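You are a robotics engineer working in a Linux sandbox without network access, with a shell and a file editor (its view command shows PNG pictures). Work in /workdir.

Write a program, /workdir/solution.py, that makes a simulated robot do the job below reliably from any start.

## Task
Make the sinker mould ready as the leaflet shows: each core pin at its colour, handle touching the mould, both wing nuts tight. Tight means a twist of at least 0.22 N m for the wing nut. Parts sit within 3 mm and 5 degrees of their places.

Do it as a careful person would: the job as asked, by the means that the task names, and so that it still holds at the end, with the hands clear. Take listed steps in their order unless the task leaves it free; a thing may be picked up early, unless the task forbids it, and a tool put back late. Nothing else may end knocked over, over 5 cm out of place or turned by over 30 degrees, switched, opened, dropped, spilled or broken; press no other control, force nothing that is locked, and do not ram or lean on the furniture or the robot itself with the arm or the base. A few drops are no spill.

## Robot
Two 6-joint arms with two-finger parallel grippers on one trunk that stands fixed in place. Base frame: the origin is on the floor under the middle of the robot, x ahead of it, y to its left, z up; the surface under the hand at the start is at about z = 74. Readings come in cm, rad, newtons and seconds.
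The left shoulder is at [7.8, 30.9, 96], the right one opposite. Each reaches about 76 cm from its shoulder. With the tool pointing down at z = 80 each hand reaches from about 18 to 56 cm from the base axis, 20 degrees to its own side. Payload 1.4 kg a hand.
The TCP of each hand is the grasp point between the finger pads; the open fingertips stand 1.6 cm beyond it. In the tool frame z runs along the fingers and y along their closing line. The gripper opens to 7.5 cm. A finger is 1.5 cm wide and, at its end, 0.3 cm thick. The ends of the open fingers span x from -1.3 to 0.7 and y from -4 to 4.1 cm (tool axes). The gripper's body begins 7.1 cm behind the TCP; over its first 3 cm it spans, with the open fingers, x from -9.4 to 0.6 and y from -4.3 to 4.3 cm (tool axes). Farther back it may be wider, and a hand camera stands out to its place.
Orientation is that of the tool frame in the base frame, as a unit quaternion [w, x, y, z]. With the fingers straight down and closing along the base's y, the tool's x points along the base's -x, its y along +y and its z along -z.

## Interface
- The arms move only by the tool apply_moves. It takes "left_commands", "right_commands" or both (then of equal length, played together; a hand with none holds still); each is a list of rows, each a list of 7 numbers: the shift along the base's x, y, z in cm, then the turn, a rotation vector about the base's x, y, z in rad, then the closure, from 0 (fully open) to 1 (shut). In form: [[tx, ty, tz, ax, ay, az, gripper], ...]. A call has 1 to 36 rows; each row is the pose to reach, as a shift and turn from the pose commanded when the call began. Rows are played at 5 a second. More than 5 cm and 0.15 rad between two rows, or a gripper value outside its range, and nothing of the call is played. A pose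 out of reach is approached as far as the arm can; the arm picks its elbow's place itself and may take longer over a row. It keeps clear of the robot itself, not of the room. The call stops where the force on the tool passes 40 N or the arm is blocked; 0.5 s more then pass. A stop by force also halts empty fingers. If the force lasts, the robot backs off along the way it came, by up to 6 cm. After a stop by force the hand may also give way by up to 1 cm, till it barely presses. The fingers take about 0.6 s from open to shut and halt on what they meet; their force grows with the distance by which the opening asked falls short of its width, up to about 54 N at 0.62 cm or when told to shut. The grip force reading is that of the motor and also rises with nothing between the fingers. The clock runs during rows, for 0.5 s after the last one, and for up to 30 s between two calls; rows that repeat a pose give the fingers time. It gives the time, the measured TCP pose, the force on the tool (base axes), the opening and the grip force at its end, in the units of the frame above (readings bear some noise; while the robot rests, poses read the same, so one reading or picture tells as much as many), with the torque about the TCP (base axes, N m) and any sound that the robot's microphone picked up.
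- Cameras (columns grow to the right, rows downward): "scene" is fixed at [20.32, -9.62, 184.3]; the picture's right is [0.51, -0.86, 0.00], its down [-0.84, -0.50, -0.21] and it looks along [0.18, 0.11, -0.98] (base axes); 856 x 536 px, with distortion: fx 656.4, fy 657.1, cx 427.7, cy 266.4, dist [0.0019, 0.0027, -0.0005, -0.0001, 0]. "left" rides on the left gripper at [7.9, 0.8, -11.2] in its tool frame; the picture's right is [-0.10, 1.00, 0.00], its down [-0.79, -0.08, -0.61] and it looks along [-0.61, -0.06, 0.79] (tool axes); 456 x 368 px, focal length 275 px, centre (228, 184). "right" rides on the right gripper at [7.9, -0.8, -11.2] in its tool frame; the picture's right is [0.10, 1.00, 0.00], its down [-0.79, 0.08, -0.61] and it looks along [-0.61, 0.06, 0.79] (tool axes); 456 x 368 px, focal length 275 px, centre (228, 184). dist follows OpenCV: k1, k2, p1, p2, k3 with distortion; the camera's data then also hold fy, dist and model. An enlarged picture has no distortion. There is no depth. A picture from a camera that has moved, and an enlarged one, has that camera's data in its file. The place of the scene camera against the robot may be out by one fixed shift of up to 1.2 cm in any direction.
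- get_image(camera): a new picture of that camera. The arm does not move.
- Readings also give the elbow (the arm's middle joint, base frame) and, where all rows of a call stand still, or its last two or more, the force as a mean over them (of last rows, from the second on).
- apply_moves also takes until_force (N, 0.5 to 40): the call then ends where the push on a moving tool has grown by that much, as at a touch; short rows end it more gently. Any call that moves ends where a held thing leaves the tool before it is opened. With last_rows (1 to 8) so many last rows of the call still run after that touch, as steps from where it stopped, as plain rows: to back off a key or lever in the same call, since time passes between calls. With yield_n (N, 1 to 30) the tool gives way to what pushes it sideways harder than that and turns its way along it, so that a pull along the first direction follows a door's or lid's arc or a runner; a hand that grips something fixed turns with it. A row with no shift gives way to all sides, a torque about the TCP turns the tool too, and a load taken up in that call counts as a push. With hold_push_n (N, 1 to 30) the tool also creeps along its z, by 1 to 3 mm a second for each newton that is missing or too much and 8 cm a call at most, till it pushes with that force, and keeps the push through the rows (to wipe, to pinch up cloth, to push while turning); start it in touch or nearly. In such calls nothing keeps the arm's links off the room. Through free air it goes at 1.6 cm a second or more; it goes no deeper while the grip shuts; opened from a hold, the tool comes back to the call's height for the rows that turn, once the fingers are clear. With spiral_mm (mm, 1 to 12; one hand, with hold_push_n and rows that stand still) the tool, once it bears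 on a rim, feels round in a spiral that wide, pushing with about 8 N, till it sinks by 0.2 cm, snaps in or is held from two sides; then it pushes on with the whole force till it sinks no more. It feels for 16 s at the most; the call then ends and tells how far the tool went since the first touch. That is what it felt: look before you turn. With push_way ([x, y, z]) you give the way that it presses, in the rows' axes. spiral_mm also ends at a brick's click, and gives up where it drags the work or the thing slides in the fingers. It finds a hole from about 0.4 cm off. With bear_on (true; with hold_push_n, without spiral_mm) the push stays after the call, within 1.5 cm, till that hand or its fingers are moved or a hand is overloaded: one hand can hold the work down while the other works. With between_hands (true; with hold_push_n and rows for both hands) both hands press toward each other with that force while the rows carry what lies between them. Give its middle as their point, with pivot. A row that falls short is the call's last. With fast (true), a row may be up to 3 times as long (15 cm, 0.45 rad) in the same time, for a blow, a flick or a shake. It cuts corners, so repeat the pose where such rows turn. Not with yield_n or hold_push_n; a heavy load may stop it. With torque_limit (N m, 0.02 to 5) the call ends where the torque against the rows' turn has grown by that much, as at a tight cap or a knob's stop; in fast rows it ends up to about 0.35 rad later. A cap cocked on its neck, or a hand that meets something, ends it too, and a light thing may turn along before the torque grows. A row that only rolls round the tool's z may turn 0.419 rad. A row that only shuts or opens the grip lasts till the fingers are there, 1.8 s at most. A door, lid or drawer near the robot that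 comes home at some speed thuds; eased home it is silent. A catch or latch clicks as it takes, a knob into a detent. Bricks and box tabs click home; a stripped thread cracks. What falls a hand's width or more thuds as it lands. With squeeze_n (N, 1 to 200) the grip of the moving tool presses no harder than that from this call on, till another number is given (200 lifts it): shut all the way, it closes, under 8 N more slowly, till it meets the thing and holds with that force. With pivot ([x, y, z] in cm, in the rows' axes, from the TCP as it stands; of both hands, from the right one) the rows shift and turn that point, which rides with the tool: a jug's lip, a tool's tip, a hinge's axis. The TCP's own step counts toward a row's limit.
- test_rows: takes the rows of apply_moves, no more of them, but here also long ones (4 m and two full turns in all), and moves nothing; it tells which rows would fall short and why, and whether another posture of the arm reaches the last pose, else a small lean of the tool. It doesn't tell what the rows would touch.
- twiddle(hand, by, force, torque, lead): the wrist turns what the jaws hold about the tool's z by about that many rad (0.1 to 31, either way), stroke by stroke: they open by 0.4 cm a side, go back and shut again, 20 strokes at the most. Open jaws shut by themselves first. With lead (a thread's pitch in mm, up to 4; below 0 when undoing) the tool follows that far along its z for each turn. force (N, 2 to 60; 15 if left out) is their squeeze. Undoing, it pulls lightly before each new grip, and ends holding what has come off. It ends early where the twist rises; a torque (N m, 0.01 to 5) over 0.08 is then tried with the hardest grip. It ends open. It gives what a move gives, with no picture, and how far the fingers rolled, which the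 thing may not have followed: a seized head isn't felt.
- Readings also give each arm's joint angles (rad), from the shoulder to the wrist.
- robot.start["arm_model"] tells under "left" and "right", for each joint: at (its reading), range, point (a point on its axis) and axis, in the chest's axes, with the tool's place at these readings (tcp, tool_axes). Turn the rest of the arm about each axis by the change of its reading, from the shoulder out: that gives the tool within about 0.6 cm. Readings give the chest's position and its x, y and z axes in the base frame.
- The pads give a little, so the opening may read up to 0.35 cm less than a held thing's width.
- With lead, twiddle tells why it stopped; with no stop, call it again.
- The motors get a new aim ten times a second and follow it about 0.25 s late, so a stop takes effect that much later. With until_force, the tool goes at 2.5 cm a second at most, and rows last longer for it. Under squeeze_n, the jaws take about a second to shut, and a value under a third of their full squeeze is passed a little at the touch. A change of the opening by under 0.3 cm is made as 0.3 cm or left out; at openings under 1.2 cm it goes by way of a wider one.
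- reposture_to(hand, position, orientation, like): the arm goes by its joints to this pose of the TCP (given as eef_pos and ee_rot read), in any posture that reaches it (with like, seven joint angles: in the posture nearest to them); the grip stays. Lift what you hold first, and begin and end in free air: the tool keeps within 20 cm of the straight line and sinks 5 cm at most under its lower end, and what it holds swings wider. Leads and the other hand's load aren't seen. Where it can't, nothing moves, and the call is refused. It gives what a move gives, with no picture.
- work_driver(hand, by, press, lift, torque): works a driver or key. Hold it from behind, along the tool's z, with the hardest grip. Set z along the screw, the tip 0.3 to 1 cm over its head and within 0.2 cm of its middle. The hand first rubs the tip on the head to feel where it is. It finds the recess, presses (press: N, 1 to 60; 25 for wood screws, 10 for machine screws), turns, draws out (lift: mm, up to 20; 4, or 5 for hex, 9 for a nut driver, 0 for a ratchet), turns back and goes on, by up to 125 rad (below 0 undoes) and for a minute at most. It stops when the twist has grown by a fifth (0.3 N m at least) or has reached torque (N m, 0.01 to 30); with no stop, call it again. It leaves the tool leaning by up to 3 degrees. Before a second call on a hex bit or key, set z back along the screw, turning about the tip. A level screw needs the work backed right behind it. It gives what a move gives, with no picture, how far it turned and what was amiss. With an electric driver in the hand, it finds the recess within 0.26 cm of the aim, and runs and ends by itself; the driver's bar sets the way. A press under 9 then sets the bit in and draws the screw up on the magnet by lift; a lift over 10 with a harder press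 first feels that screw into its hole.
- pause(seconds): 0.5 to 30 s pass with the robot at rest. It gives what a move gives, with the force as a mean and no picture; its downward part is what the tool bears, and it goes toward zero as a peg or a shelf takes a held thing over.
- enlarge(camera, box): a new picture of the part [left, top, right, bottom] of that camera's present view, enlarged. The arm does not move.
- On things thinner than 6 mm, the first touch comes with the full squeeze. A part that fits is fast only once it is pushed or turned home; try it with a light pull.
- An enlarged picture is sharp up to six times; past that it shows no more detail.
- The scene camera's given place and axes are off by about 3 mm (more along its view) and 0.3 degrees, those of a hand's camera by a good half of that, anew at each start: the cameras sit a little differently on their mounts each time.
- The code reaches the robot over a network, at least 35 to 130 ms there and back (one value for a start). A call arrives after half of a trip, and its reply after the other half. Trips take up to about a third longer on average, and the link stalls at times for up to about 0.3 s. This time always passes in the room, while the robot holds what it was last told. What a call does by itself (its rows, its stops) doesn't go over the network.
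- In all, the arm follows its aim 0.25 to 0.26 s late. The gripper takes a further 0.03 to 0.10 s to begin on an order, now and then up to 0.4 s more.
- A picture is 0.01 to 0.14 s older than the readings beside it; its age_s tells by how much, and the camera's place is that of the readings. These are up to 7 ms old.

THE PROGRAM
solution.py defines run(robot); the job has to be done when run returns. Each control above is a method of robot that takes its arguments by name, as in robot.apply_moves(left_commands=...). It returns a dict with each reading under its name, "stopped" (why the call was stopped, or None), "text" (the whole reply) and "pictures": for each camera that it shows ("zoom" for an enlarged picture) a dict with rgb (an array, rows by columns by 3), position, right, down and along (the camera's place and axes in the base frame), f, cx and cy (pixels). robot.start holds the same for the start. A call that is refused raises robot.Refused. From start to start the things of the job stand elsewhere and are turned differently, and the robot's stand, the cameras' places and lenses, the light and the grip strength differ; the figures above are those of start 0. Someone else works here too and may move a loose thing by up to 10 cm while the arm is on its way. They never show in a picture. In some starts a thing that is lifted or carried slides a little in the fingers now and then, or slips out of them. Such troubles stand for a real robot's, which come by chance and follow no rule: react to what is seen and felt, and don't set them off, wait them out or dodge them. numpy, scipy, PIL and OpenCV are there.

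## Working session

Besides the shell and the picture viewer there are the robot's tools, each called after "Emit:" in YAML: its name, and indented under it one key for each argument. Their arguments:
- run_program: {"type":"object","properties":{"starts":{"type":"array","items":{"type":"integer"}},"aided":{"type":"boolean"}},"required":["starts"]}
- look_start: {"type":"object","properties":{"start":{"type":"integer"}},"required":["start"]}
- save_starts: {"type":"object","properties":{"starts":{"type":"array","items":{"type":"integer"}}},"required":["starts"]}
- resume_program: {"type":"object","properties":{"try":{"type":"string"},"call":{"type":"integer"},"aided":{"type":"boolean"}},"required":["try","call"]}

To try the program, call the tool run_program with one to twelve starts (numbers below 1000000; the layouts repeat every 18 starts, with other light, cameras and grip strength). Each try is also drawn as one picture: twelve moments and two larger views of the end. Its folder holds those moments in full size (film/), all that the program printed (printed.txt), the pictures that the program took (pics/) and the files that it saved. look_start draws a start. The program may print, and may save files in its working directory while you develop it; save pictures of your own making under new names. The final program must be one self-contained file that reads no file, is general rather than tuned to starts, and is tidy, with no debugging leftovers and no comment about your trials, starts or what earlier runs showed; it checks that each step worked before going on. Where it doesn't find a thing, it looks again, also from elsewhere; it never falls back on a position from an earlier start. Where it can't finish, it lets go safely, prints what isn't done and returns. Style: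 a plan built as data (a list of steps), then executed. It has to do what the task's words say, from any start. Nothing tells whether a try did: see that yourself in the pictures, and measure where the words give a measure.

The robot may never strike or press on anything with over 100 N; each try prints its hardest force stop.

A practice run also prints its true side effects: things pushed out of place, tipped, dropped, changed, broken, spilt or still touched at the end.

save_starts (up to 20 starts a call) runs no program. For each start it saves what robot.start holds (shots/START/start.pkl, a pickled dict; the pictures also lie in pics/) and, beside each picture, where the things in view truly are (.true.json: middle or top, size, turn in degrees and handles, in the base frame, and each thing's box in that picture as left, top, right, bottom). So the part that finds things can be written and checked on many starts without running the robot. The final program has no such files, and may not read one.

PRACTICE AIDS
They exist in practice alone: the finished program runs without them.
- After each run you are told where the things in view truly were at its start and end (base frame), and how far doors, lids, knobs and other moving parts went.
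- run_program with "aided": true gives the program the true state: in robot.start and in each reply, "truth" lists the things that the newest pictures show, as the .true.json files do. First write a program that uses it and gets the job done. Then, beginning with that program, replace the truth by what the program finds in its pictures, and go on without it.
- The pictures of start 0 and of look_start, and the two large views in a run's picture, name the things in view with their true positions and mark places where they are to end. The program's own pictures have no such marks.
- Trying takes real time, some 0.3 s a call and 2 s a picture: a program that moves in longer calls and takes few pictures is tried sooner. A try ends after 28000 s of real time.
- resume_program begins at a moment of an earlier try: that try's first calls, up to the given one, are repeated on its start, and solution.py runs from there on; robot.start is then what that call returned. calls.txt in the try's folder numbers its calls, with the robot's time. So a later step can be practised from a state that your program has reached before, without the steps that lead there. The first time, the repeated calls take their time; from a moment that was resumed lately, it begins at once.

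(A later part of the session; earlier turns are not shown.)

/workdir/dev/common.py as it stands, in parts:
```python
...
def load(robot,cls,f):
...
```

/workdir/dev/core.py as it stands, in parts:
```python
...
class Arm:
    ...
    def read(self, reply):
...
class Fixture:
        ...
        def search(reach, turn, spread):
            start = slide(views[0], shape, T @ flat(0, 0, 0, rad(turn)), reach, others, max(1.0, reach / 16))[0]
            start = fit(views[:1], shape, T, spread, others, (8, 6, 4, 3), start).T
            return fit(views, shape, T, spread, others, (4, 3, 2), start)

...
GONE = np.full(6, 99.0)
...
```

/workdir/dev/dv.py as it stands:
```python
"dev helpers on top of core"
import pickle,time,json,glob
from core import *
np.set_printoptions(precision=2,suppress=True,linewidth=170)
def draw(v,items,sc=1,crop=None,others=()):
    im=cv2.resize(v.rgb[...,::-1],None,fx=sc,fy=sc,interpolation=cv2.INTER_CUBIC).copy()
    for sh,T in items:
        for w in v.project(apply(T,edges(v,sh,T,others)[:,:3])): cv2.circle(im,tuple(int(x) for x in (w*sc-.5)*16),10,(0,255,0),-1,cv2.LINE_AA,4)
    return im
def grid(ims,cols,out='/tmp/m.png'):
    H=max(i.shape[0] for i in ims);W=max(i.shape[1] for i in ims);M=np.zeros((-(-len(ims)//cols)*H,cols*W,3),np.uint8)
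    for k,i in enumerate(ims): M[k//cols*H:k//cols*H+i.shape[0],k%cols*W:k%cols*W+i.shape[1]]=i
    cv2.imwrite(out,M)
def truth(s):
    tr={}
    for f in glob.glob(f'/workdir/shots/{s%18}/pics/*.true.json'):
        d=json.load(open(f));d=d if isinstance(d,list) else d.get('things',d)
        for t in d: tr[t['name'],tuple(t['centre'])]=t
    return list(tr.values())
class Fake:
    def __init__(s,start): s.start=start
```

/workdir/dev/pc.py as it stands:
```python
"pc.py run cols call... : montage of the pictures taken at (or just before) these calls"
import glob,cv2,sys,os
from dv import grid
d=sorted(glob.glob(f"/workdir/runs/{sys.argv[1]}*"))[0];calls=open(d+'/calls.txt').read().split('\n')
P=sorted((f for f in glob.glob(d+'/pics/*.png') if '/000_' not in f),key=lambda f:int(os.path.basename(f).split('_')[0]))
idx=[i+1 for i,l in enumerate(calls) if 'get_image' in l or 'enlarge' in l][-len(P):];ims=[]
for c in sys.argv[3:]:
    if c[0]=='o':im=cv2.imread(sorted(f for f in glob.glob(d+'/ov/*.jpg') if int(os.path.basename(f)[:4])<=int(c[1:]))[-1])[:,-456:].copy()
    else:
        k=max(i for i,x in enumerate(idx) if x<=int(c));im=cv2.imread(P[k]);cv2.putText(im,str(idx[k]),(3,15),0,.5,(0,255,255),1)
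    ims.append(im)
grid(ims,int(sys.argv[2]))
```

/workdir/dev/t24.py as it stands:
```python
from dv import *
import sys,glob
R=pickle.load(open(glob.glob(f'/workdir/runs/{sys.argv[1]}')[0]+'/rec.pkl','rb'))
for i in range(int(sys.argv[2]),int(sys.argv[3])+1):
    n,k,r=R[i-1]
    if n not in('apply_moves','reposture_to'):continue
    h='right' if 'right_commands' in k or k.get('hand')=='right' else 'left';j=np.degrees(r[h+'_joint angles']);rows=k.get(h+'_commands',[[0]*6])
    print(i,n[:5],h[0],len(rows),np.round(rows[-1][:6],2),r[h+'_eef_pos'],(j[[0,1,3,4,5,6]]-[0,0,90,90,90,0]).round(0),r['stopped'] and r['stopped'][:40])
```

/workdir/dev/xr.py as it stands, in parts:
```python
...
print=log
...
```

View /tmp/m.png

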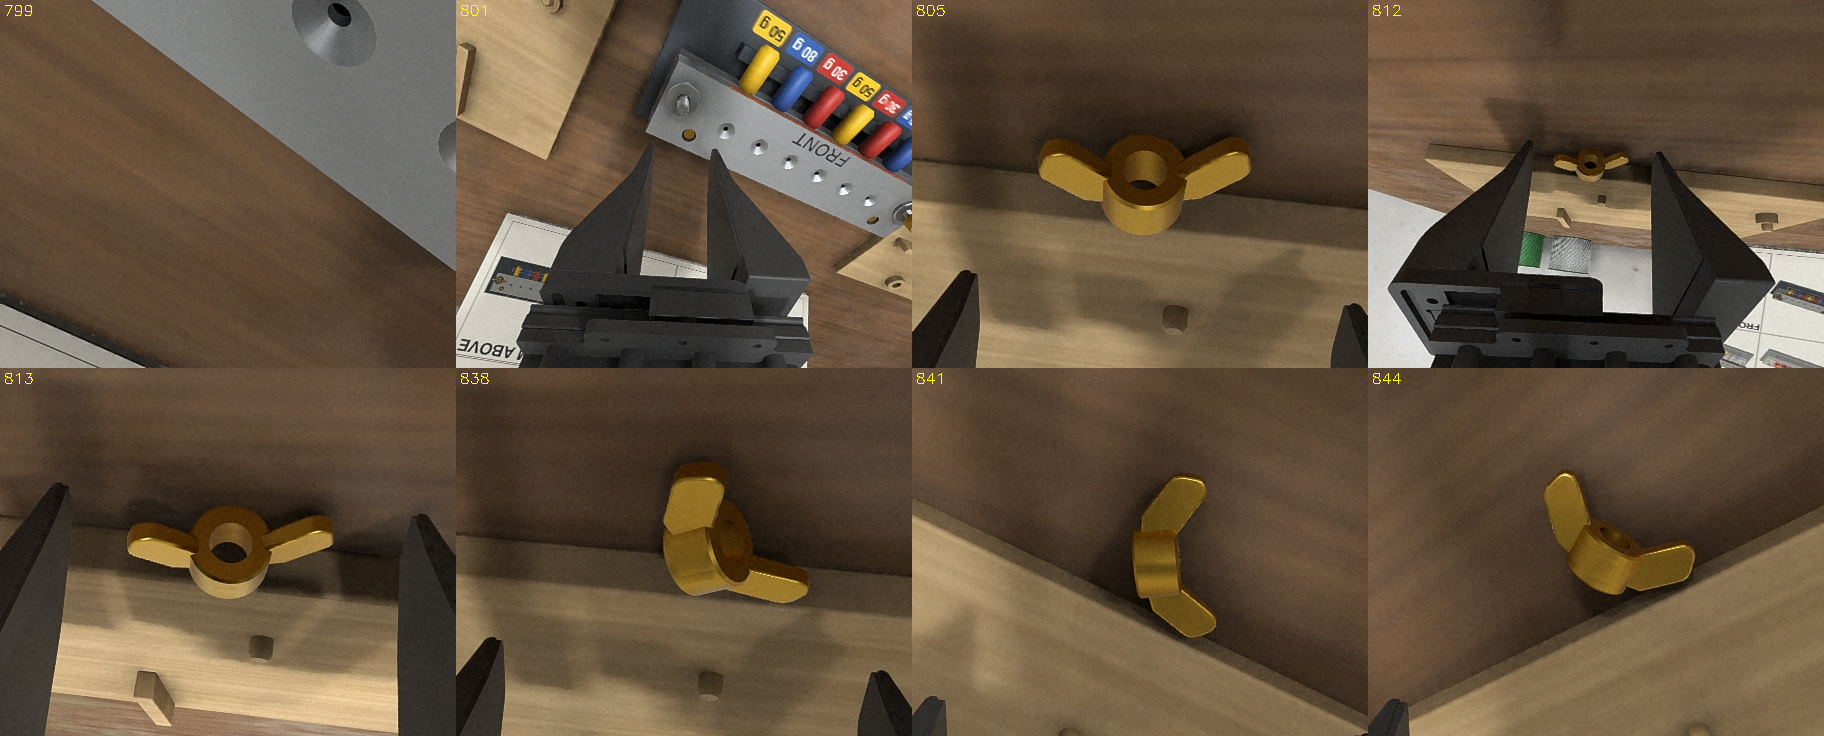

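```bash
cd /workdir/dev; ./r t24.py 043_start108 806 830 | cut -c1-150; cat tr.py | head -20; ./r tr.py 043_start108 812 831 nut | cut -c1-200 | head; cat common.py | head -80
```

```text
806 apply r 6 [-0.09 -0.39 -1.8   0.   -0.01 -0.  ] [36.07, -36.85, 77.99] [  -9.   12.   63. -113.    6.   -1.] None
807 apply r 3 [ 0.01 -0.07 -0.02 -0.01  0.   -0.  ] [36.23, -37.16, 78.13] [ -10.   12.   63. -114.    7.   -1.] None
808 apply r 3 [ 0.03  0.1  -0.01  0.01 -0.   -0.  ] [36.29, -37.02, 78.09] [ -10.   12.   63. -114.    6.   -1.] None
811 apply r 5 [-0.07 -0.25 -1.31 -0.01  0.    0.  ] [35.61, -36.98, 76.51] [ -10.   16.   64. -118.    6.   -2.] None
814 apply r 3 [ 0.06 -0.08 -0.19 -0.   -0.01 -0.  ] [35.62, -36.99, 76.46] [ -10.   16.   64. -118.    5.   -2.] None
815 apply r 3 [-0.03 -0.05 -0.01 -0.    0.   -0.  ] [35.65, -36.91, 76.43] [ -10.   16.   64. -118.    6.   -2.] None
816 apply r 3 [ 0.02  0.12 -0.01  0.    0.    0.  ] [35.64, -36.89, 76.42] [ -10.   16.   65. -119.    6.   -2.] None
817 apply r 3 [-0.01  0.05 -0.01  0.   -0.    0.  ] [35.64, -36.89, 76.41] [ -10.   17.   65. -119.    6.   -2.] None
818 apply r 3 [-0.    0.01 -0.    0.    0.    0.  ] [35.65, -36.88, 76.42] [ -10.   17.   65. -119.    6.   -2.] None
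819 apply r 3 [-0.    0.02 -0.    0.   -0.    0.  ] [35.64, -36.87, 76.42] [ -10.   17.   65. -119.    6.   -2.] None
820 apply r 3 [-0.    0.01 -0.    0.   -0.    0.  ] [35.64, -36.87, 76.41] [ -10.   17.   65. -119.    6.   -2.] None
821 apply r 3 [-0.    0.01 -0.    0.   -0.    0.  ] [35.63, -36.91, 76.43] [ -10.   16.   65. -119.    5.   -2.] None
822 apply r 3 [0. 0. 0. 0. 0. 0.] [36.01, -36.94, 76.63] [ -10.   16.   65. -120.    6.   -2.] None
823 apply r 1 [-0.31  0.19  0.03  0.01  0.01  0.  ] [36.0, -36.94, 76.65] [ -10.   16.   65. -120.    5.   -2.] None
824 apply r 3 [0. 0. 0. 0. 0. 0.] [36.0, -36.95, 76.65] [ -10.   16.   65. -120.    5.   -2.] None
825 apply r 8 [ 0.11  0.16  3.54  0.   -0.   -0.  ] [36.34, -36.78, 80.55] [ -10.    5.   63. -108.    6.   -1.] None
826 repos r 1 [0 0 0 0 0 0] [36.35, -36.81, 80.56] [ -10.    5.   63. -108.    5.   -1.] None
827 apply r 1 [ 0.01 -0.02  0.01  0.   -0.   -0.  ] [36.35, -36.81, 80.56] [ -10.    5.   63. -108.    5.   -1.] None
828 apply r 3 [0. 0. 0. 0. 0. 0.] [36.35, -36.81, 80.56] [ -10.    5.   63. -108.    5.   -1.] None
829 apply r 8 [ 0.11  0.14  3.55 -0.   -0.   -0.  ] [36.63, -36.66, 84.48] [ -9.  -4.  59. -96.   6.  -1.] None
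830 repos r 1 [0 0 0 0 0 0] [36.63, -36.69, 84.49] [ -9.  -4.  59. -96.   6.  -1.] None
"tr.py run from to name: readings and truth by call"
import pickle,sys,glob
R=pickle.load(open(sorted(glob.glob(f"/workdir/runs/{sys.argv[1]}*"))[0]+'/rec.pkl','rb'));last=None
for i in range(int(sys.argv[2]),int(sys.argv[3])+1):
    n,k,r=R[i-1]
    if n!='apply_moves':continue
    h='right' if 'right_commands' in k else 'left';t=[(t['centre'],t['yaw'],t['tilt']) for t in r.get('truth') or [] if sys.argv[4] in t['name']]
    print(i,h[0],len(k[h+'_commands']),r[h+'_eef_pos'],r[h+'_gripper_width'],r[h+'_gripper_force'],r[h+'_force'],t if t!=last else '');last=t
814 r 3 [35.62, -36.99, 76.46] 6.53 0.1 [-2.9, -0.1, 6.9] [([37.1, -37.2, 74.8], 77.0, 90), ([45.8, 7.7, 80.5], 57.0, 0)]
815 r 3 [35.65, -36.91, 76.43] 6.53 0.1 [-3.6, -1.0, 9.4] 
816 r 3 [35.64, -36.89, 76.42] 6.53 0.1 [-4.3, -0.2, 10.9] 
817 r 3 [35.64, -36.89, 76.41] 6.53 0.1 [-5.0, -0.7, 12.6] 
818 r 3 [35.65, -36.88, 76.42] 6.53 0.0 [-5.2, -0.6, 12.1] 
819 r 3 [35.64, -36.87, 76.42] 6.53 0.0 [-6.0, -1.3, 12.0] 
820 r 3 [35.64, -36.87, 76.41] 6.53 0.1 [-5.9, -0.2, 12.3] 
821 r 3 [35.63, -36.91, 76.43] 6.53 0.1 [-5.8, -0.3, 8.3] 
822 r 3 [36.01, -36.94, 76.63] 0.95 54.1 [-1.9, 0.1, 5.6] [([37.9, -36.5, 75.1], 26.0, 84), ([45.8, 7.7, 80.5], 57.0, 0)]
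823 r 1 [36.0, -36.94, 76.65] 0.95 54.2 [-1.3, 0.2, -0.1] 
import pickle,time,traceback
np.set_printoptions(precision=2,suppress=True,linewidth=170)
exec(open('/workdir/dev/dbg.py').read())
def stock(B,right=True):
    for a in B.arms.values(): a.resync();B.park(a)
    for h,F in(('right',(B.mould,B.clamp_board)),('left',(B.pin_board,))):
        a=B.arms[h];P=B.survey(a,SURVEY)
        for f in F:
            ok=B.locate(f,a,P);log(f.name,ok,f.T[:2,3],round(deg(yaw_of(f.T)),1));B.calibrate(a,f)
        if h=='right': B.labels=B.read_labels();B.stock_clamps()
        else: B.calibrate(a,B.mould);B.stock_pins()
    B.hunt('dowel',2,B.pin_board.T[:3,3]);B.hunt('nut',2,B.clamp_board.T[:3,3])
    for p in B.parts:log(p.name,p.middle().round(1),round(deg(tilt_of(p.T))),round(deg(yaw_of(p.T))))
class Pk(pickle.Pickler):
    def persistent_id(s,o):
        if o is STATE.get('robot'):return 'robot'
        return CONST.get(id(o))
def consts():
    c={'MOULD':MOULD,'PB':PIN_BOARD,'CB':CLAMP_BOARD}
    for k,v in KINDS.items():c['k'+k]=v;c['s'+k]=v.shape
    return c
CONST={id(v):k for k,v in consts().items()}
def save(B,tag=''):
    STATE['robot']=B.robot;V=[(a,a.__dict__.pop('wide',0),a.__dict__.pop('views',0),a.__dict__.pop('reply')) for a in B.arms.values()]
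    Pk(open(f"ck{STATE['calls']}.pkl",'wb')).dump((B.__dict__|{'arms':{h:a.__dict__ for h,a in B.arms.items()}},B.active and B.active.hand) if 0 else plain(B));log('CHECKPOINT',tag)
    for a,w,v,r in V:a.wide,a.views,a.reply=w,v,r
def plain(B):
    fx=list(B.fixtures)
    return dict(x=B.belief.x,P=B.belief.P,arms={h:{k:v for k,v in a.__dict__.items() if k not in('robot','belief')} for h,a in B.arms.items()},
      parts=[dict(p.__dict__,anchor=fx.index(p.anchor)) for p in B.parts],active=B.active and B.active.hand,holding=B.holding and B.parts.index(B.holding),
      rest={k:v for k,v in B.__dict__.items() if k not in('robot','belief','arms','mould','pin_board','clamp_board','fixtures','parts','active','holding','done','plan')},calls=STATE['calls'],done={t:B.parts.index(p) if p in B.parts else -1 for t,p in getattr(B,'done',{}).items()})
def load(robot,cls,f):
    class U(pickle.Unpickler):
        def persistent_load(s,k):return consts()[k]
    d=U(open(f,'rb')).load();st=robot.start;robot.start=pickle.load(open('/workdir/shots/0/start.pkl','rb'));B=cls(robot);robot.start=st
    B.belief.x,B.belief.P=d['x'],d['P'];STATE['calls']=d['calls']
    for h,a in B.arms.items():a.__dict__.update(d['arms'][h])
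    for f in B.fixtures:f.found=True
    for q in d['parts']:
        p=Part.__new__(Part);p.__dict__.update(q);p.anchor=B.fixtures[q['anchor']];B.parts.append(p)
    B.active=B.arms.get(d['active']);B.holding=None if d['holding'] is None else B.parts[d['holding']];B.__dict__.update(d['rest']);B.done={t:B.parts[i] if i>=0 else B.mould for t,i in d.get('done',{}).items()}
    if 'origin' in B.__dict__:
        B.origins={f.name:f.T for f in B.fixtures}|{'mould':B.origin};B.leaflet=B.origin@frame((0,17,-3))
    B.mould.closed=any(p.name=='top' for p in B.done.values())
    return B
def tru(name,B=None,near=None):
    "true centre in the true mould frame"
    if not STATE['truth0']:return ''
    tr=STATE['truth'];m=([t for t in tr if t['name']=='sinker mould'] or [STATE['mould']])[0];M=flat(*m['centre'][:2],77,rad(m['yaw']))@frame((0,2.1,0))
    return [(apply(inv(M),t['centre']).round(2).tolist(),t['tilt'],round(t['yaw']-m['yaw'])) for t in tr if name in t['name'] and norm(apply(inv(M),t['centre']))<16]
def mv(m): return m and f'{m.arm.hand} cost {m.cost:.1f} lean {deg(tilt_of(m.pick@FLIP)):.0f} w {m.width:.1f} open {m.opening:.1f} rel {m.release:.1f} goal lean {deg(tilt_of(m.goal@inv(inv(m.pick)@m.part)@FLIP)) if 0 else 0}'
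def where(B,a): 
    T=inv(B.mould.T)@a.tool()@B.held;return f'{T[:3,3]} z-axis {T[:3,2]} F {a.force}'
```

```bash
cd /workdir/dev; grep "^\[\(89[0-9]\|90[0-5]\|864\|884\) " ../runs/043_start108/log.txt | grep "sight\|fix" | cut -c1-140 | sed -n 1,14p;  ./r pc.py 043_start108 4 802 884 892 893 895 896 898 899
```

```text
[864 690s]   sight q 0.62 n 41 [-0.19  0.09 -0.08] [-1.6 -0.1  0. ] sd [0.03 0.05 0.08]
[884 738s]   sight q 0.74 n 49 [-0.17  0.08 -0.05] [-0.2  0.5  0. ] sd [0.03 0.05 0.08]
[892 759s]   fix mould right q 0.73 n 668 [-0.06  0.02  0.2 ] [ 0.21  0.18 -0.3 ]
[893 759s]   sight q 0.00 n 0 [0. 0. 0.] [0. 0. 0.] sd [0.06 0.06 0.4 ]
[895 760s]   fix mould right q 0.83 n 455 [-0.1   0.09  0.18] [ 0.19  0.18 -0.43]
[896 761s]   sight q 0.32 n 15 [-0.07  0.04 -0.31] [3.6 4.3 0.3] sd [0.04 0.04 0.16]
[898 762s]   fix mould right q 0.82 n 407 [-0.14  0.29 -0.05] [ 0.13  0.09 -0.19]
[899 763s]   sight q 0.00 n 0 [0. 0. 0.] [0. 0. 0.] sd [0.06 0.06 0.4 ]
[901 764s]   fix mould right q 0.88 n 416 [-0.04  0.01  0.21] [ 0.16  0.17 -0.41]
[904 766s]   fix mould right q 0.79 n 388 [-0.05  0.19  0.01] [0.12 0.01 0.03]
```

View /tmp/m.png

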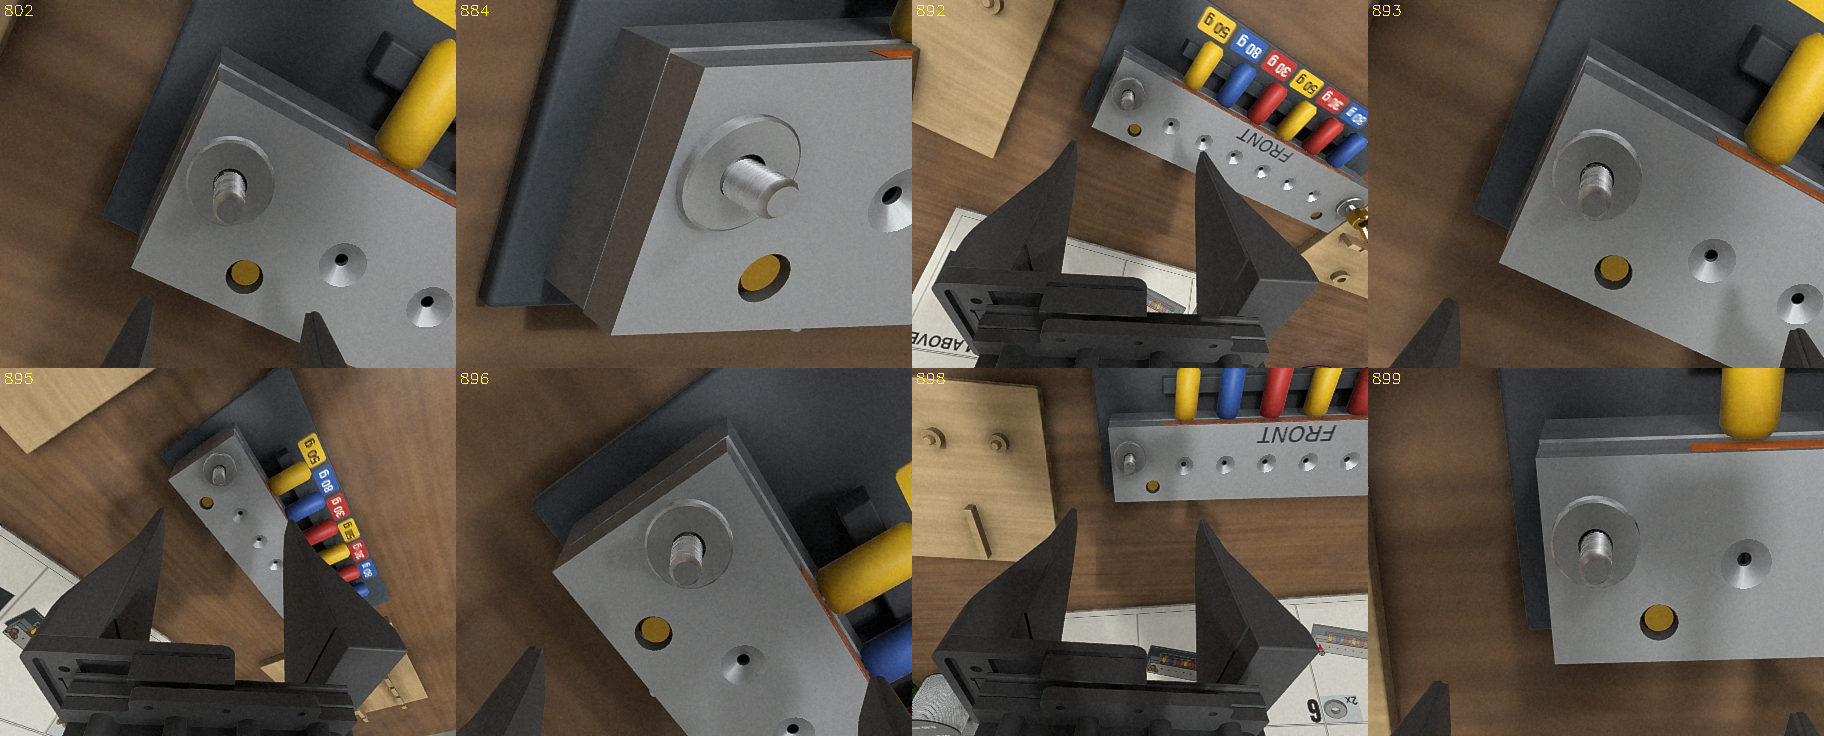

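```bash
cd /workdir/runs; python - <<'E'
import glob,re,collections
Q=collections.defaultdict(list)
for d in sorted(glob.glob('04[23]_*')):
    L=open(d+'/log.txt').read().split('\n')
    for i,l in enumerate(L):
        m=re.search(r'< miss (\w+ pin|\w+) (None|GONE|\[)',l)
        if m and m[2]!='None' and 'sight' in L[i-1] and L[i-1].split()[0]==l.split()[0]:
            Q[m[1].split()[-1]].append((float(re.search(r'q (\S+)',L[i-1])[1]),d[-3:],l.split()[0][1:]))
for k,v in Q.items():
    v.sort();print(k,len(v),'median',v[len(v)//2][0],v[:14])
E
cd /workdir/dev; W=200 N=30 ./L 043_start101 140 222 | cut -c1-190; W=200 N=30 ./L 043_start101 621 858 | cut -c1-170;  W=200 N=30 ./L 043_start102 885 900| cut -c1-190
```

```text
dowel 90 median 0.97 [(0.52, '110', '593'), (0.58, '110', '235'), (0.6, '100', '263'), (0.6, 't28', '269'), (0.61, '102', '281'), (0.62, '103', '314'), (0.62, 'rt4', '220'), (0.64, 't30', '335'), (0.66, '100', '329'), (0.7, '100', '628'), (0.7, 't28', '636'), (0.74, '103', '714'), (0.74, '110', '592'), (0.74, 'rt5', '594')]
pin 617 median 0.96 [(0.65, '102', '1482'), (0.69, '110', '598'), (0.69, 't26', '1435'), (0.71, 'rt5', '599'), (0.72, '107', '1324'), (0.73, 't29', '1341'), (0.74, '105', '624'), (0.74, '111', '1421'), (0.74, 't26', '595'), (0.74, 't33', '626'), (0.75, '103', '1568'), (0.75, '110', '1344'), (0.75, 'rt4', '569'), (0.76, '102', '713')]
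top 158 median 0.95 [(0.88, 'rt4', '721'), (0.89, '101', '977'), (0.91, '100', '677'), (0.91, '102', '813'), (0.91, '110', '770'), (0.91, 'rt4', '1257'), (0.91, 'rt4', '616'), (0.91, 'rt5', '769'), (0.91, 't20', '651'), (0.91, 't20', '800'), (0.92, '100', '691'), (0.92, '101', '847'), (0.92, '101', '859'), (0.92, '103', '828')]
washer 149 median 0.83 [(0.0, '108', '893'), (0.0, '108', '899'), (0.32, '108', '896'), (0.33, 'rt4', '783'), (0.42, 'rt4', '780'), (0.42, 't18', '776'), (0.53, '111', '922'), (0.53, 't18', '779'), (0.54, '105', '872'), (0.59, 'rt4', '721'), (0.62, '108', '864'), (0.62, 'rt5', '769'), (0.64, 'rt4', '786'), (0.65, '108', '802')]
nut 170 median 0.94 [(0.2, '109', '1596'), (0.31, '111', '1471'), (0.39, 't32', '1277'), (0.4, '104', '1382'), (0.4, '109', '1500'), (0.44, '106', '1426'), (0.79, '105', '1524'), (0.81, 't20', '901'), (0.83, '107', '1381'), (0.84, '106', '1363'), (0.84, '110', '876'), (0.84, 't30', '998'), (0.85, 't18', '1412'), (0.85, 't28', '1161')]
[145 240s] SURPRISE slice(48, 51, None) [0.8  0.8  0.07]
[145 240s] < drag right mould [11.4 -0.6  2.6] [-6.66 -0.74 -0.  ] play 0.0 lean 15 -> [47.3  -3.82] -88 F [ 0.9 -2.1 -0.2] 
[151 245s] < check_fixtures [46.99 -3.98] -86.4 [([44.1, -5.3, 77.1], -88.0)] 
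[162 253s]   ! apply_moves stopped in row 4 (left hand): the arm was blocked; the commanded pose is now the measured one
[162 253s] SURPRISE slice(48, 51, None) [0.8  0.8  0.07]
[162 253s] < drag left mould [-11.4  -0.6   2.6] [-1.49 -0.17 -0.  ] play 0.0 lean 8 -> [46.85 -4.25] -85 F [ 0.   0.8 -0.1] 
[168 257s] < check_fixtures [46.93 -4.04] -86.1 [([44.1, -5.3, 77.1], -88.0)] 
[178 263s]   ! apply_moves stopped in row 4 (left hand): the arm was blocked; the commanded pose is now the measured one
[178 263s] SURPRISE slice(48, 51, None) [0.8  0.8  0.07]
[178 263s] < drag left mould [-11.4  -0.6   2.6] [-1.36 -0.15 -0.  ] play 0.0 lean 8 -> [46.8 -4.3] -86 F [-0.5  0.2  0.1] 
[184 267s] < check_fixtures [46.93 -4.05] -86.0 [([44.1, -5.3, 77.1], -88.0)] 
[197 274s]   ! apply_moves stopped in row 4 (left hand): the arm was blocked; the commanded pose is now the measured one
[197 274s] SURPRISE slice(48, 51, None) [0.8  0.8  0.07]
[197 274s] < drag left mould [-11.4  -0.6   2.6] [-1.35 -0.15 -0.  ] play 0.0 lean 7 -> [46.83 -4.33] -85 F [-1.5  0.   0.4] 
[203 278s] < check_fixtures [46.96 -4.07] -86.1 [([44.1, -5.3, 77.1], -88.0)] 
[214 285s] SURPRISE slice(48, 51, None) [0.8  0.8  0.07]
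[214 285s] < drag left mould [-11.4  -0.6   2.6] [-1.38 -0.15 -0.  ] play 0.0 lean 5 -> [46.33 -4.41] -83 F [2.  0.2 0.4] 
[220 288s] < check_fixtures [46.38 -4.06] -83.9 [([43.5, -5.4, 77.1], -85.0)] 
[220 288s] CHECKPOINT before left dowel in its hole
[220 290s] < plan_route dowel [38.8 22.5 75.4] tilt 1 yaw 9 left cost 0.1 lean 8 w 1.0 open 3.4 rel 2.4 goal lean 0 goal lean 9 stop None 
[621 539s] < miss yellow pin [-0.01  0.01 -0.01][-0.7 -0.4 -0.3] [([7.4, -1.24, 0.0], 20, -1)] 
[621 539s] CHECKPOINT before top within reach
[621 539s] CHECKPOINT before top on the mould
[623 540s] < miss dowel None [([-9.81, 1.67, -0.2], 0, 9)] 
[626 542s] < miss dowel [ 0.01 -0.01 -0.06][-1.4  1.   0.6] [([-9.81, 1.67, -0.2], 0, 9)] 
[627 542s] < miss dowel [ 0.   -0.01 -0.04][-0.8  1.1 -0.2] [([9.76, 1.56, -0.2], 0, 135)] 
[628 543s] < miss blue pin [-0.02 -0.01 -0.02][ 0.1  1.3 -0.4] [([-7.54, -1.14, 0.0], 12, -1)] 
[629 543s] < miss red pin [0.02 0.01 0.03][ 1.  -1.4  1. ] [([-4.54, -1.2, 0.0], 0, 0)] 
[630 544s] < miss yellow pin [ 0.01 -0.02  0.02][0.2 2.2 0.9] [([-1.52, -1.16, 0.0], 0, 0)] 
[631 544s] < miss red pin [-0.01  0.   -0.03][-0.  -0.2 -0.1] [([1.48, -1.23, 0.0], 0, -1)] 
[632 544s] < miss blue pin [ 0.   -0.    0.01][ 0.2 -0.5  0.4] [([4.49, -1.29, 0.0], 0, 0)] 
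[633 545s] < miss yellow pin [-0.01  0.   -0.02][0.2 2.6 0.2] [([7.4, -1.24, 0.0], 20, -1)] 
[633 545s] < plan_route top [ 54.3 -34.2  76.9] tilt 0 yaw -69 right cost 2.0 lean 0 w 5.6 open 7.5 rel 7.0 goal lean 0 goal lean 0 stop None 
[656 556s] < pick w 5.62 held [0.23 0.02 1.67] vs plan [ 0.23  0.02 -0.08 -0.    0.01  0.01] 
[712 597s] < align [ 0.28 -0.27  3.35] z-axis [ 0.01 -0.04  1.  ] F [11.8  8.8 -3.3] [([0.46, -0.23, 4.1], 3, -1)] 
[771 642s] < align [ 0.25 -0.14  3.5 ] z-axis [ 0.02 -0.07  1.  ] F [10.4  8.9 -3. ] [([0.37, -0.13, 4.3], 5, -1)] 
[830 686s] < align [ 0.04 -0.05  2.9 ] z-axis [ 0.05 -0.09  0.99] F [11.1  9.3 -5.8] [([0.07, -0.1, 3.6], 6, 0)] 
[833 688s] < engage [0.04 0.01 2.32] z-axis [ 0.05 -0.1   0.99] F [ 3.7  2.7 -1.3] [([0.07, -0.1, 3.0], 7, 0)] cpu 4
[840 700s] < sink [0.17 0.06 0.1 ] z-axis [ 0.01 -0.01  1.  ] F [2.6 1.6 1.2] [([0.08, 0.0, 0.9], 1, 0)] 
[845 703s] < miss top None [([-0.02, 0.01, 0.7], 0, 0)] 
[847 704s] < miss top [0.02 0.01 0.04][0.3 0.1 0. ] [([-0.02, 0.01, 0.7], 0, 0)] 
[848 704s] < miss dowel [0. 0. 0.][0. 0. 0.] [([-9.81, 1.67, -0.2], 0, 9)] 
[849 704s] < miss dowel [0. 0. 0.][0. 0. 0.] [([9.75, 1.46, -0.2], 0, 136)] 
[850 705s] < miss blue pin [ 0.01 -0.07 -0.01][-0.6  0.2  0.8] [([-7.55, -1.24, 0.0], 20, 0)] 
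[851 705s] < miss red pin [ 0.01 -0.01 -0.01][-1.9 -0.3  0.8] [([-4.54, -1.2, 0.0], 0, -1)] 
[852 706s] < miss yellow pin [-0.01 -0.03  0.01][-1.6  0.4  0.7] [([-1.53, -1.26, 0.0], 21, 0)] 
[853 706s] < miss red pin [-0.01 -0.04  0.  ][-2.1 -0.5  0.1] [([1.48, -1.23, 0.0], 0, -1)] 
[854 707s] < miss blue pin [ 0.03 -0.   -0.  ][-1.4  0.3 -0.5] [([4.5, -1.19, 0.0], 0, -1)] 
[855 707s] < miss yellow pin None [([7.5, -1.25, 0.0], 20, -1)] 
[858 709s] < miss yellow pin [-0.  0.  0.][-2.2 -0.1  0.1] [([7.5, -1.25, 0.0], 20, -1)] 
[885 727s] < miss washer [-0.02 -0.02 -0.11][-0.2 -3.6  0. ] [([-11.43, -0.6, 1.6], 0, 225)] 
[885 727s] CHECKPOINT before right nut on its stud
[887 728s] < miss washer None [([11.38, -0.7, 1.6], 0, 197)] 
[890 729s] < miss washer [-0.03 -0.01  0.  ][-0.7 -0.7  0. ] [([11.38, -0.7, 1.6], 0, 197)] 
[890 729s] < plan_route nut [ 45.3 -36.5  74.9] tilt 41 yaw 19 right cost 2.0 lean 30 w 1.7 open 4.1 rel 3.1 goal lean 0 goal lean 11 stop None 
[898 733s] X pick Trouble('there is no room for the fingers at the nut')
[898 733s] right nut on its stud: there is no room for the fingers at the nut
```

```bash
cd /workdir/dev; python - <<'E'
import pickle,numpy as np
R=pickle.load(open('/workdir/runs/043_start101/rec.pkl','rb'));last=None
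for i in range(656,725):
    n,k,r=R[i-1]
    if n!='apply_moves':continue
    j=np.degrees(r['right_joint angles']);t=[(t['centre'],t['yaw'],t['tilt']) for t in r.get('truth') or [] if 'top' in t['name']]
    print(i,len(k['right_commands']),r['right_eef_pos'],(j[[0,1,3,4,5,6]]-[0,0,90,90,90,0]).round(1),r['right_force'],t if t!=last else '');last=t
E
grep "^\[\(6[5-9][0-9]\|7[01][0-9]\) " ../runs/043_start101/log.txt | grep -v "clamp\|pin board"| cut -c1-130 | head -30
```

```text
657 25 [45.69, -5.85, 85.19] [ 36.5  57.  -40.2 -15.1   1.5 -57.8] [1.1, 1.8, -3.5] [([45.2, -5.3, 84.0], -85.0, 2)]
660 7 [46.39, -5.66, 83.81] [ 36.5  58.2 -39.1 -18.4   2.7 -57.8] [3.4, 2.1, -2.9] [([46.0, -5.2, 82.6], -85.0, 1)]
661 3 [45.69, -6.06, 82.44] [ 36.5  57.9 -35.4 -20.7   2.3 -57.4] [1.1, 0.7, -5.6] [([45.3, -5.6, 81.2], -86.0, 1)]
662 3 [46.05, -5.85, 82.72] [ 36.5  56.3 -33.3 -23.2   2.3 -57.4] [8.5, 6.8, -3.7] [([45.7, -5.3, 81.5], -85.0, 2)]
663 3 [45.92, -5.91, 82.19] [ 36.4  56.  -31.4 -24.9   2.2 -57.4] [11.4, 10.6, -4.4] [([45.5, -5.4, 81.0], -85.0, 2)]
664 3 [45.75, -6.07, 82.85] [ 36.4  54.  -29.4 -25.7   2.2 -57.4] [3.8, 3.4, -4.9] [([45.4, -5.5, 81.7], -85.0, 3)]
665 3 [45.81, -6.01, 82.29] [ 36.4  53.8 -27.8 -27.6   2.2 -57.4] [8.0, 6.7, -4.7] [([45.4, -5.4, 81.2], -85.0, 3)]
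666 3 [45.79, -6.01, 82.52] [ 36.4  52.7 -26.3 -28.8   2.2 -57.4] [8.8, 6.4, -4.7] [([45.4, -5.5, 81.4], -85.0, 4)]
667 3 [45.86, -5.92, 82.33] [ 36.5  52.6 -25.7 -29.8   2.1 -57.4] [11.3, 8.7, -4.3] [([45.5, -5.4, 81.2], -85.0, 5)]
668 3 [45.84, -5.97, 82.38] [ 36.4  51.6 -24.1 -31.2   2.1 -57.4] [9.0, 8.0, -5.2] [([45.5, -5.4, 81.3], -85.0, 5)]
671 7 [45.82, -5.98, 83.36] [ 36.4  57.7 -37.1 -18.9   2.2 -57.4] [-4.7, -2.8, -5.7] [([45.4, -5.5, 82.1], -85.0, 1)]
672 3 [46.03, -5.79, 82.7] [ 36.4  57.4 -35.2 -21.6   2.  -57.4] [5.6, 5.0, -4.8] [([45.6, -5.2, 81.5], -85.0, 2)]
673 3 [45.91, -5.85, 82.03] [ 36.4  57.1 -33.3 -23.4   1.9 -57.4] [8.7, 7.6, -3.7] [([45.5, -5.3, 80.8], -85.0, 2)]
674 3 [45.83, -5.86, 82.18] [ 36.4  55.9 -31.4 -24.7   1.9 -57.4] [9.5, 7.9, -4.1] [([45.5, -5.3, 81.0], -85.0, 2)]
675 3 [45.82, -5.9, 82.23] [ 36.4  55.  -29.8 -26.    1.9 -57.4] [9.1, 8.3, -4.1] [([45.4, -5.4, 81.1], -85.0, 3)]
676 3 [45.76, -5.87, 82.28] [ 36.5  53.9 -28.  -27.6   1.9 -57.4] [6.9, 6.6, -3.3] 
677 3 [45.92, -5.93, 82.23] [ 36.4  53.  -26.3 -29.4   2.2 -57.4] [11.9, 10.0, -3.6] [([45.6, -5.4, 81.1], -85.0, 5)]
678 3 [45.93, -5.94, 82.31] [ 36.4  52.2 -24.9 -30.7   2.2 -57.4] [6.3, 6.3, -4.4] [([45.6, -5.4, 81.2], -85.0, 5)]
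679 3 [45.91, -5.95, 82.35] [ 36.4  51.5 -23.6 -31.7   2.2 -57.4] [8.4, 6.8, -3.8] [([45.6, -5.4, 81.3], -85.0, 6)]
682 7 [45.76, -5.83, 83.36] [ 36.4  56.8 -35.7 -20.1   1.5 -57.5] [-0.1, 0.8, -4.4] [([45.3, -5.3, 82.2], -85.0, 1)]
683 3 [45.98, -5.99, 82.4] [ 36.4  56.5 -32.8 -23.6   2.5 -57.2] [7.2, 5.4, -4.1] [([45.6, -5.5, 81.2], -85.0, 2)]
684 3 [45.88, -5.85, 81.97] [ 36.4  55.8 -30.6 -25.8   1.8 -57.2] [11.6, 9.4, -5.0] [([45.5, -5.3, 80.8], -85.0, 3)]
685 3 [45.85, -5.87, 81.84] [ 36.4  54.7 -28.4 -27.7   1.8 -57.2] [9.1, 6.6, -5.9] [([45.5, -5.3, 80.7], -85.0, 3)]
686 3 [45.8, -5.84, 81.79] [ 36.5  53.8 -26.7 -29.3   1.8 -57.2] [8.0, 6.6, -5.1] [([45.5, -5.3, 80.6], -85.0, 4)]
687 3 [45.78, -5.87, 81.88] [ 36.4  53.  -25.4 -30.3   1.7 -57.3] [11.0, 9.3, -4.8] [([45.4, -5.3, 80.8], -85.0, 4)]
688 3 [45.8, -5.89, 81.92] [ 36.4  51.9 -23.5 -32.1   1.8 -57.3] [7.2, 4.8, -5.8] [([45.5, -5.3, 80.8], -85.0, 5)]
689 3 [45.8, -5.89, 81.83] [ 36.4  51.2 -22.1 -33.5   1.8 -57.3] [7.8, 6.6, -5.6] [([45.5, -5.3, 80.8], -85.0, 6)]
690 3 [45.76, -5.92, 81.83] [ 36.4  50.5 -20.7 -34.6   1.8 -57.5] [9.7, 7.7, -4.4] [([45.4, -5.3, 80.8], -85.0, 7)]
693 7 [45.91, -5.89, 83.41] [ 36.1  57.2 -36.6 -19.6   1.1 -57.4] [-2.1, -2.1, -5.2] [([45.5, -5.4, 82.2], -86.0, 1)]
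694 3 [46.14, -6.01, 82.75] [ 36.1  56.8 -34.3 -22.3   2.  -57.4] [8.7, 6.7, -4.6] [([45.8, -5.5, 81.6], -86.0, 2)]
695 3 [45.9, -6.13, 82.23] [ 36.   56.5 -32.6 -23.6   1.6 -57.4] [9.6, 7.1, -3.5] [([45.5, -5.6, 81.0], -86.0, 2)]
696 3 [45.9, -6.16, 82.28] [ 36.   55.4 -30.7 -25.    1.6 -57.4] [11.0, 9.7, -3.4] [([45.5, -5.6, 81.1], -86.0, 2)]
697 3 [45.85, -6.18, 82.32] [ 36.   54.3 -28.9 -26.5   1.6 -57.4] [8.6, 6.3, -4.2] [([45.5, -5.6, 81.2], -86.0, 3)]
698 3 [45.84, -6.18, 82.32] [ 36.   54.2 -28.6 -26.8   1.6 -57.4] [12.9, 10.2, -2.0] 
699 3 [45.81, -6.2, 82.26] [ 36.1  53.8 -27.7 -27.6   1.8 -57.3] [12.0, 10.0, -3.6] [([45.5, -5.7, 81.1], -86.0, 3)]
700 3 [45.82, -6.24, 82.17] [ 36.   53.8 -27.5 -27.8   1.7 -57.4] [11.8, 10.4, -3.4] 
701 3 [45.94, -5.87, 81.87] [ 36.1  53.4 -26.2 -29.9   1.  -57.3] [9.9, 7.4, -5.1] [([45.6, -5.3, 80.8], -86.0, 4)]
704 6 [45.59, -6.09, 83.2] [ 36.   55.8 -33.7 -21.4   0.8 -57.4] [-2.3, -2.3, -6.0] [([45.2, -5.5, 82.0], -86.0, 1)]
705 3 [45.65, -6.16, 82.18] [ 36.1  55.5 -30.6 -24.7   1.3 -57.3] [4.6, 4.9, -4.7] [([45.3, -5.7, 81.0], -86.0, 2)]
706 3 [45.7, -6.15, 82.19] [ 36.1  55.4 -30.5 -25.    1.4 -57.3] [10.7, 9.2, -2.5] [([45.3, -5.6, 81.0], -86.0, 2)]
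707 3 [45.71, -6.2, 82.19] [ 36.   55.2 -30.1 -25.3   1.4 -57.3] [12.2, 10.6, -3.3] [([45.3, -5.7, 81.0], -86.0, 2)]
708 3 [45.75, -6.24, 82.19] [ 36.   55.1 -29.9 -25.5   1.5 -57.3] [12.1, 9.6, -1.3] [([45.4, -5.7, 81.0], -86.0, 2)]
709 3 [45.74, -6.27, 82.2] [ 36.   54.6 -29.2 -26.1   1.5 -57.3] [11.9, 10.1, -3.4] [([45.4, -5.7, 81.1], -86.0, 2)]
710 3 [45.76, -6.26, 82.23] [ 36.   54.3 -28.6 -26.7   1.4 -57.4] [11.1, 9.4, -2.4] [([45.4, -5.7, 81.1], -86.0, 3)]
711 3 [45.75, -6.26, 82.25] [ 36.   54.  -28.1 -27.    1.4 -57.3] [11.0, 9.5, -2.8] 
712 3 [45.76, -6.22, 82.26] [ 36.   53.9 -28.  -27.1   1.4 -57.3] [11.8, 8.8, -3.3] 
713 6 [45.68, -6.35, 82.09] [ 36.   53.6 -27.1 -27.9   1.7 -57.3] [6.8, 6.0, 2.9] [([45.4, -5.8, 81.0], -86.0, 3)]
714 36 [45.67, -6.36, 82.08] [ 36.1  52.9 -25.6 -29.2   1.9 -57.3] [0.0, 0.8, 1.2] [([45.4, -5.8, 81.0], -86.0, 4)]
717 5 [45.47, -6.55, 82.51] [ 36.   52.3 -25.6 -28.3   1.9 -57.3] [4.1, 4.5, -6.1] [([45.1, -6.0, 81.4], -86.0, 3)]
720 3 [45.59, -5.82, 82.4] [ 36.   52.5 -26.1 -29.    0.1 -57.3] [4.4, 3.0, -4.1] [([45.2, -5.2, 81.4], -85.0, 4)]
721 3 [45.73, -6.0, 82.22] [ 36.1  52.3 -25.  -30.2   1.1 -57.3] [8.6, 7.6, -3.8] [([45.4, -5.4, 81.1], -85.0, 4)]
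722 3 [45.79, -5.83, 81.77] [ 36.1  52.2 -23.9 -31.9   0.7 -57.5] [10.8, 8.6, -5.8] [([45.5, -5.2, 80.7], -85.0, 5)]
723 3 [45.7, -5.88, 81.86] [ 36.1  51.5 -22.8 -32.6   0.8 -57.7] [10.0, 7.2, -4.3] [([45.4, -5.3, 80.8], -85.0, 5)]
724 3 [45.68, -5.91, 81.85] [ 36.1  50.6 -21.1 -34.    0.7 -57.8] [8.5, 7.4, -4.5] [([45.4, -5.3, 80.8], -85.0, 6)]
[656 556s]   fix mould right none 0
[656 556s]   sight q 0.89 n 165 [ 0.07  0.02 -0.02] [-0.3  0.4  0.8] sd [0.02 0.01 0.04]
[656 556s]   sight q 0.90 n 166 [ 0.08  0.03 -0.03] [-0.6  0.3  0.8] sd [0.03 0.02 0.04]
[656 556s] < pick w 5.62 held [0.23 0.02 1.67] vs plan [ 0.23  0.02 -0.08 -0.    0.01  0.01] 
[659 560s]   fix mould right q 0.99 n 79 [ 0.12  0.02 -0.01] [ 0.04 -0.14 -0.07]
[659 560s]   sight q 0.86 n 156 [ 0.    0.   -0.01] [-0.3 -0.1  0. ] sd [0.02 0.01 0.03]
[659 560s]   sight q 0.86 n 156 [ 0.    0.01 -0.02] [-0.8 -0.2  0. ] sd [0.03 0.02 0.04]
[670 567s]   fix mould right q 0.88 n 111 [-0.09 -0.03 -0.11] [-0.13  0.12 -0.01]
[670 567s]   sight q 0.80 n 146 [-0.01  0.   -0.01] [-0.   0.6 -0. ] sd [0.02 0.01 0.03]
[670 567s]   sight q 0.87 n 164 [ 0.03 -0.   -0.06] [ 0.2  1.9 -0.2] sd [0.03 0.01 0.04]
[681 574s]   fix mould right q 0.91 n 114 [-0.1   0.05 -0.04] [-0.04  0.09  0.04]
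[681 574s]   sight q 0.87 n 164 [ 0.01  0.   -0.01] [-0.1  0.8 -0.1] sd [0.02 0.01 0.02]
[681 574s]   sight q 0.88 n 169 [ 0.04 -0.01 -0.06] [ 0.4  1.6 -0.3] sd [0.03 0.01 0.04]
[692 582s]   fix mould right q 0.92 n 108 [-0.06  0.   -0.03] [-0.07  0.07 -0.1 ]
[692 582s]   sight q 0.86 n 159 [ 0.01 -0.   -0.01] [ 0.1  0.3 -0.2] sd [0.01 0.01 0.02]
[692 582s]   sight q 0.86 n 159 [ 0.03 -0.01 -0.04] [ 0.3  0.4 -0.2] sd [0.03 0.01 0.04]
[703 590s]   fix mould right q 0.92 n 114 [-0.08  0.06 -0.02] [-0.03  0.07  0.03]
[703 590s]   sight q 0.87 n 163 [ 0.01 -0.   -0.01] [ 0.   0.5 -0. ] sd [0.01 0.01 0.02]
[703 590s]   sight q 0.87 n 163 [ 0.03 -0.01 -0.04] [ 0.3  0.8 -0.1] sd [0.03 0.01 0.04]
[712 597s] < align [ 0.28 -0.27  3.35] z-axis [ 0.01 -0.04  1.  ] F [11.8  8.8 -3.3] [([0.46, -0.23, 4.1], 3, -1)] 
[716 603s]   fix mould right q 0.94 n 100 [-0.11  0.02 -0.06] [-0.07  0.12  0.04]
[716 603s]   sight q 0.86 n 160 [ 0.01 -0.   -0.01] [ 0.1  0.3 -0.1] sd [0.01 0.01 0.02]
[716 603s]   sight q 0.86 n 160 [ 0.02 -0.01 -0.04] [ 0.3  0.6 -0.1] sd [0.03 0.01 0.04]
[719 605s]   fix mould right q 0.93 n 94 [0.09 0.12 0.04] [ 0.11 -0.14 -0.01]
[719 605s]   sight q 0.85 n 161 [ 0.01 -0.   -0.01] [ 0.1  0.2 -0. ] sd [0.01 0.01 0.02]
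[719 605s]   sight q 0.85 n 160 [ 0.02 -0.01 -0.03] [ 0.4  0.3 -0.1] sd [0.03 0.01 0.04]
```

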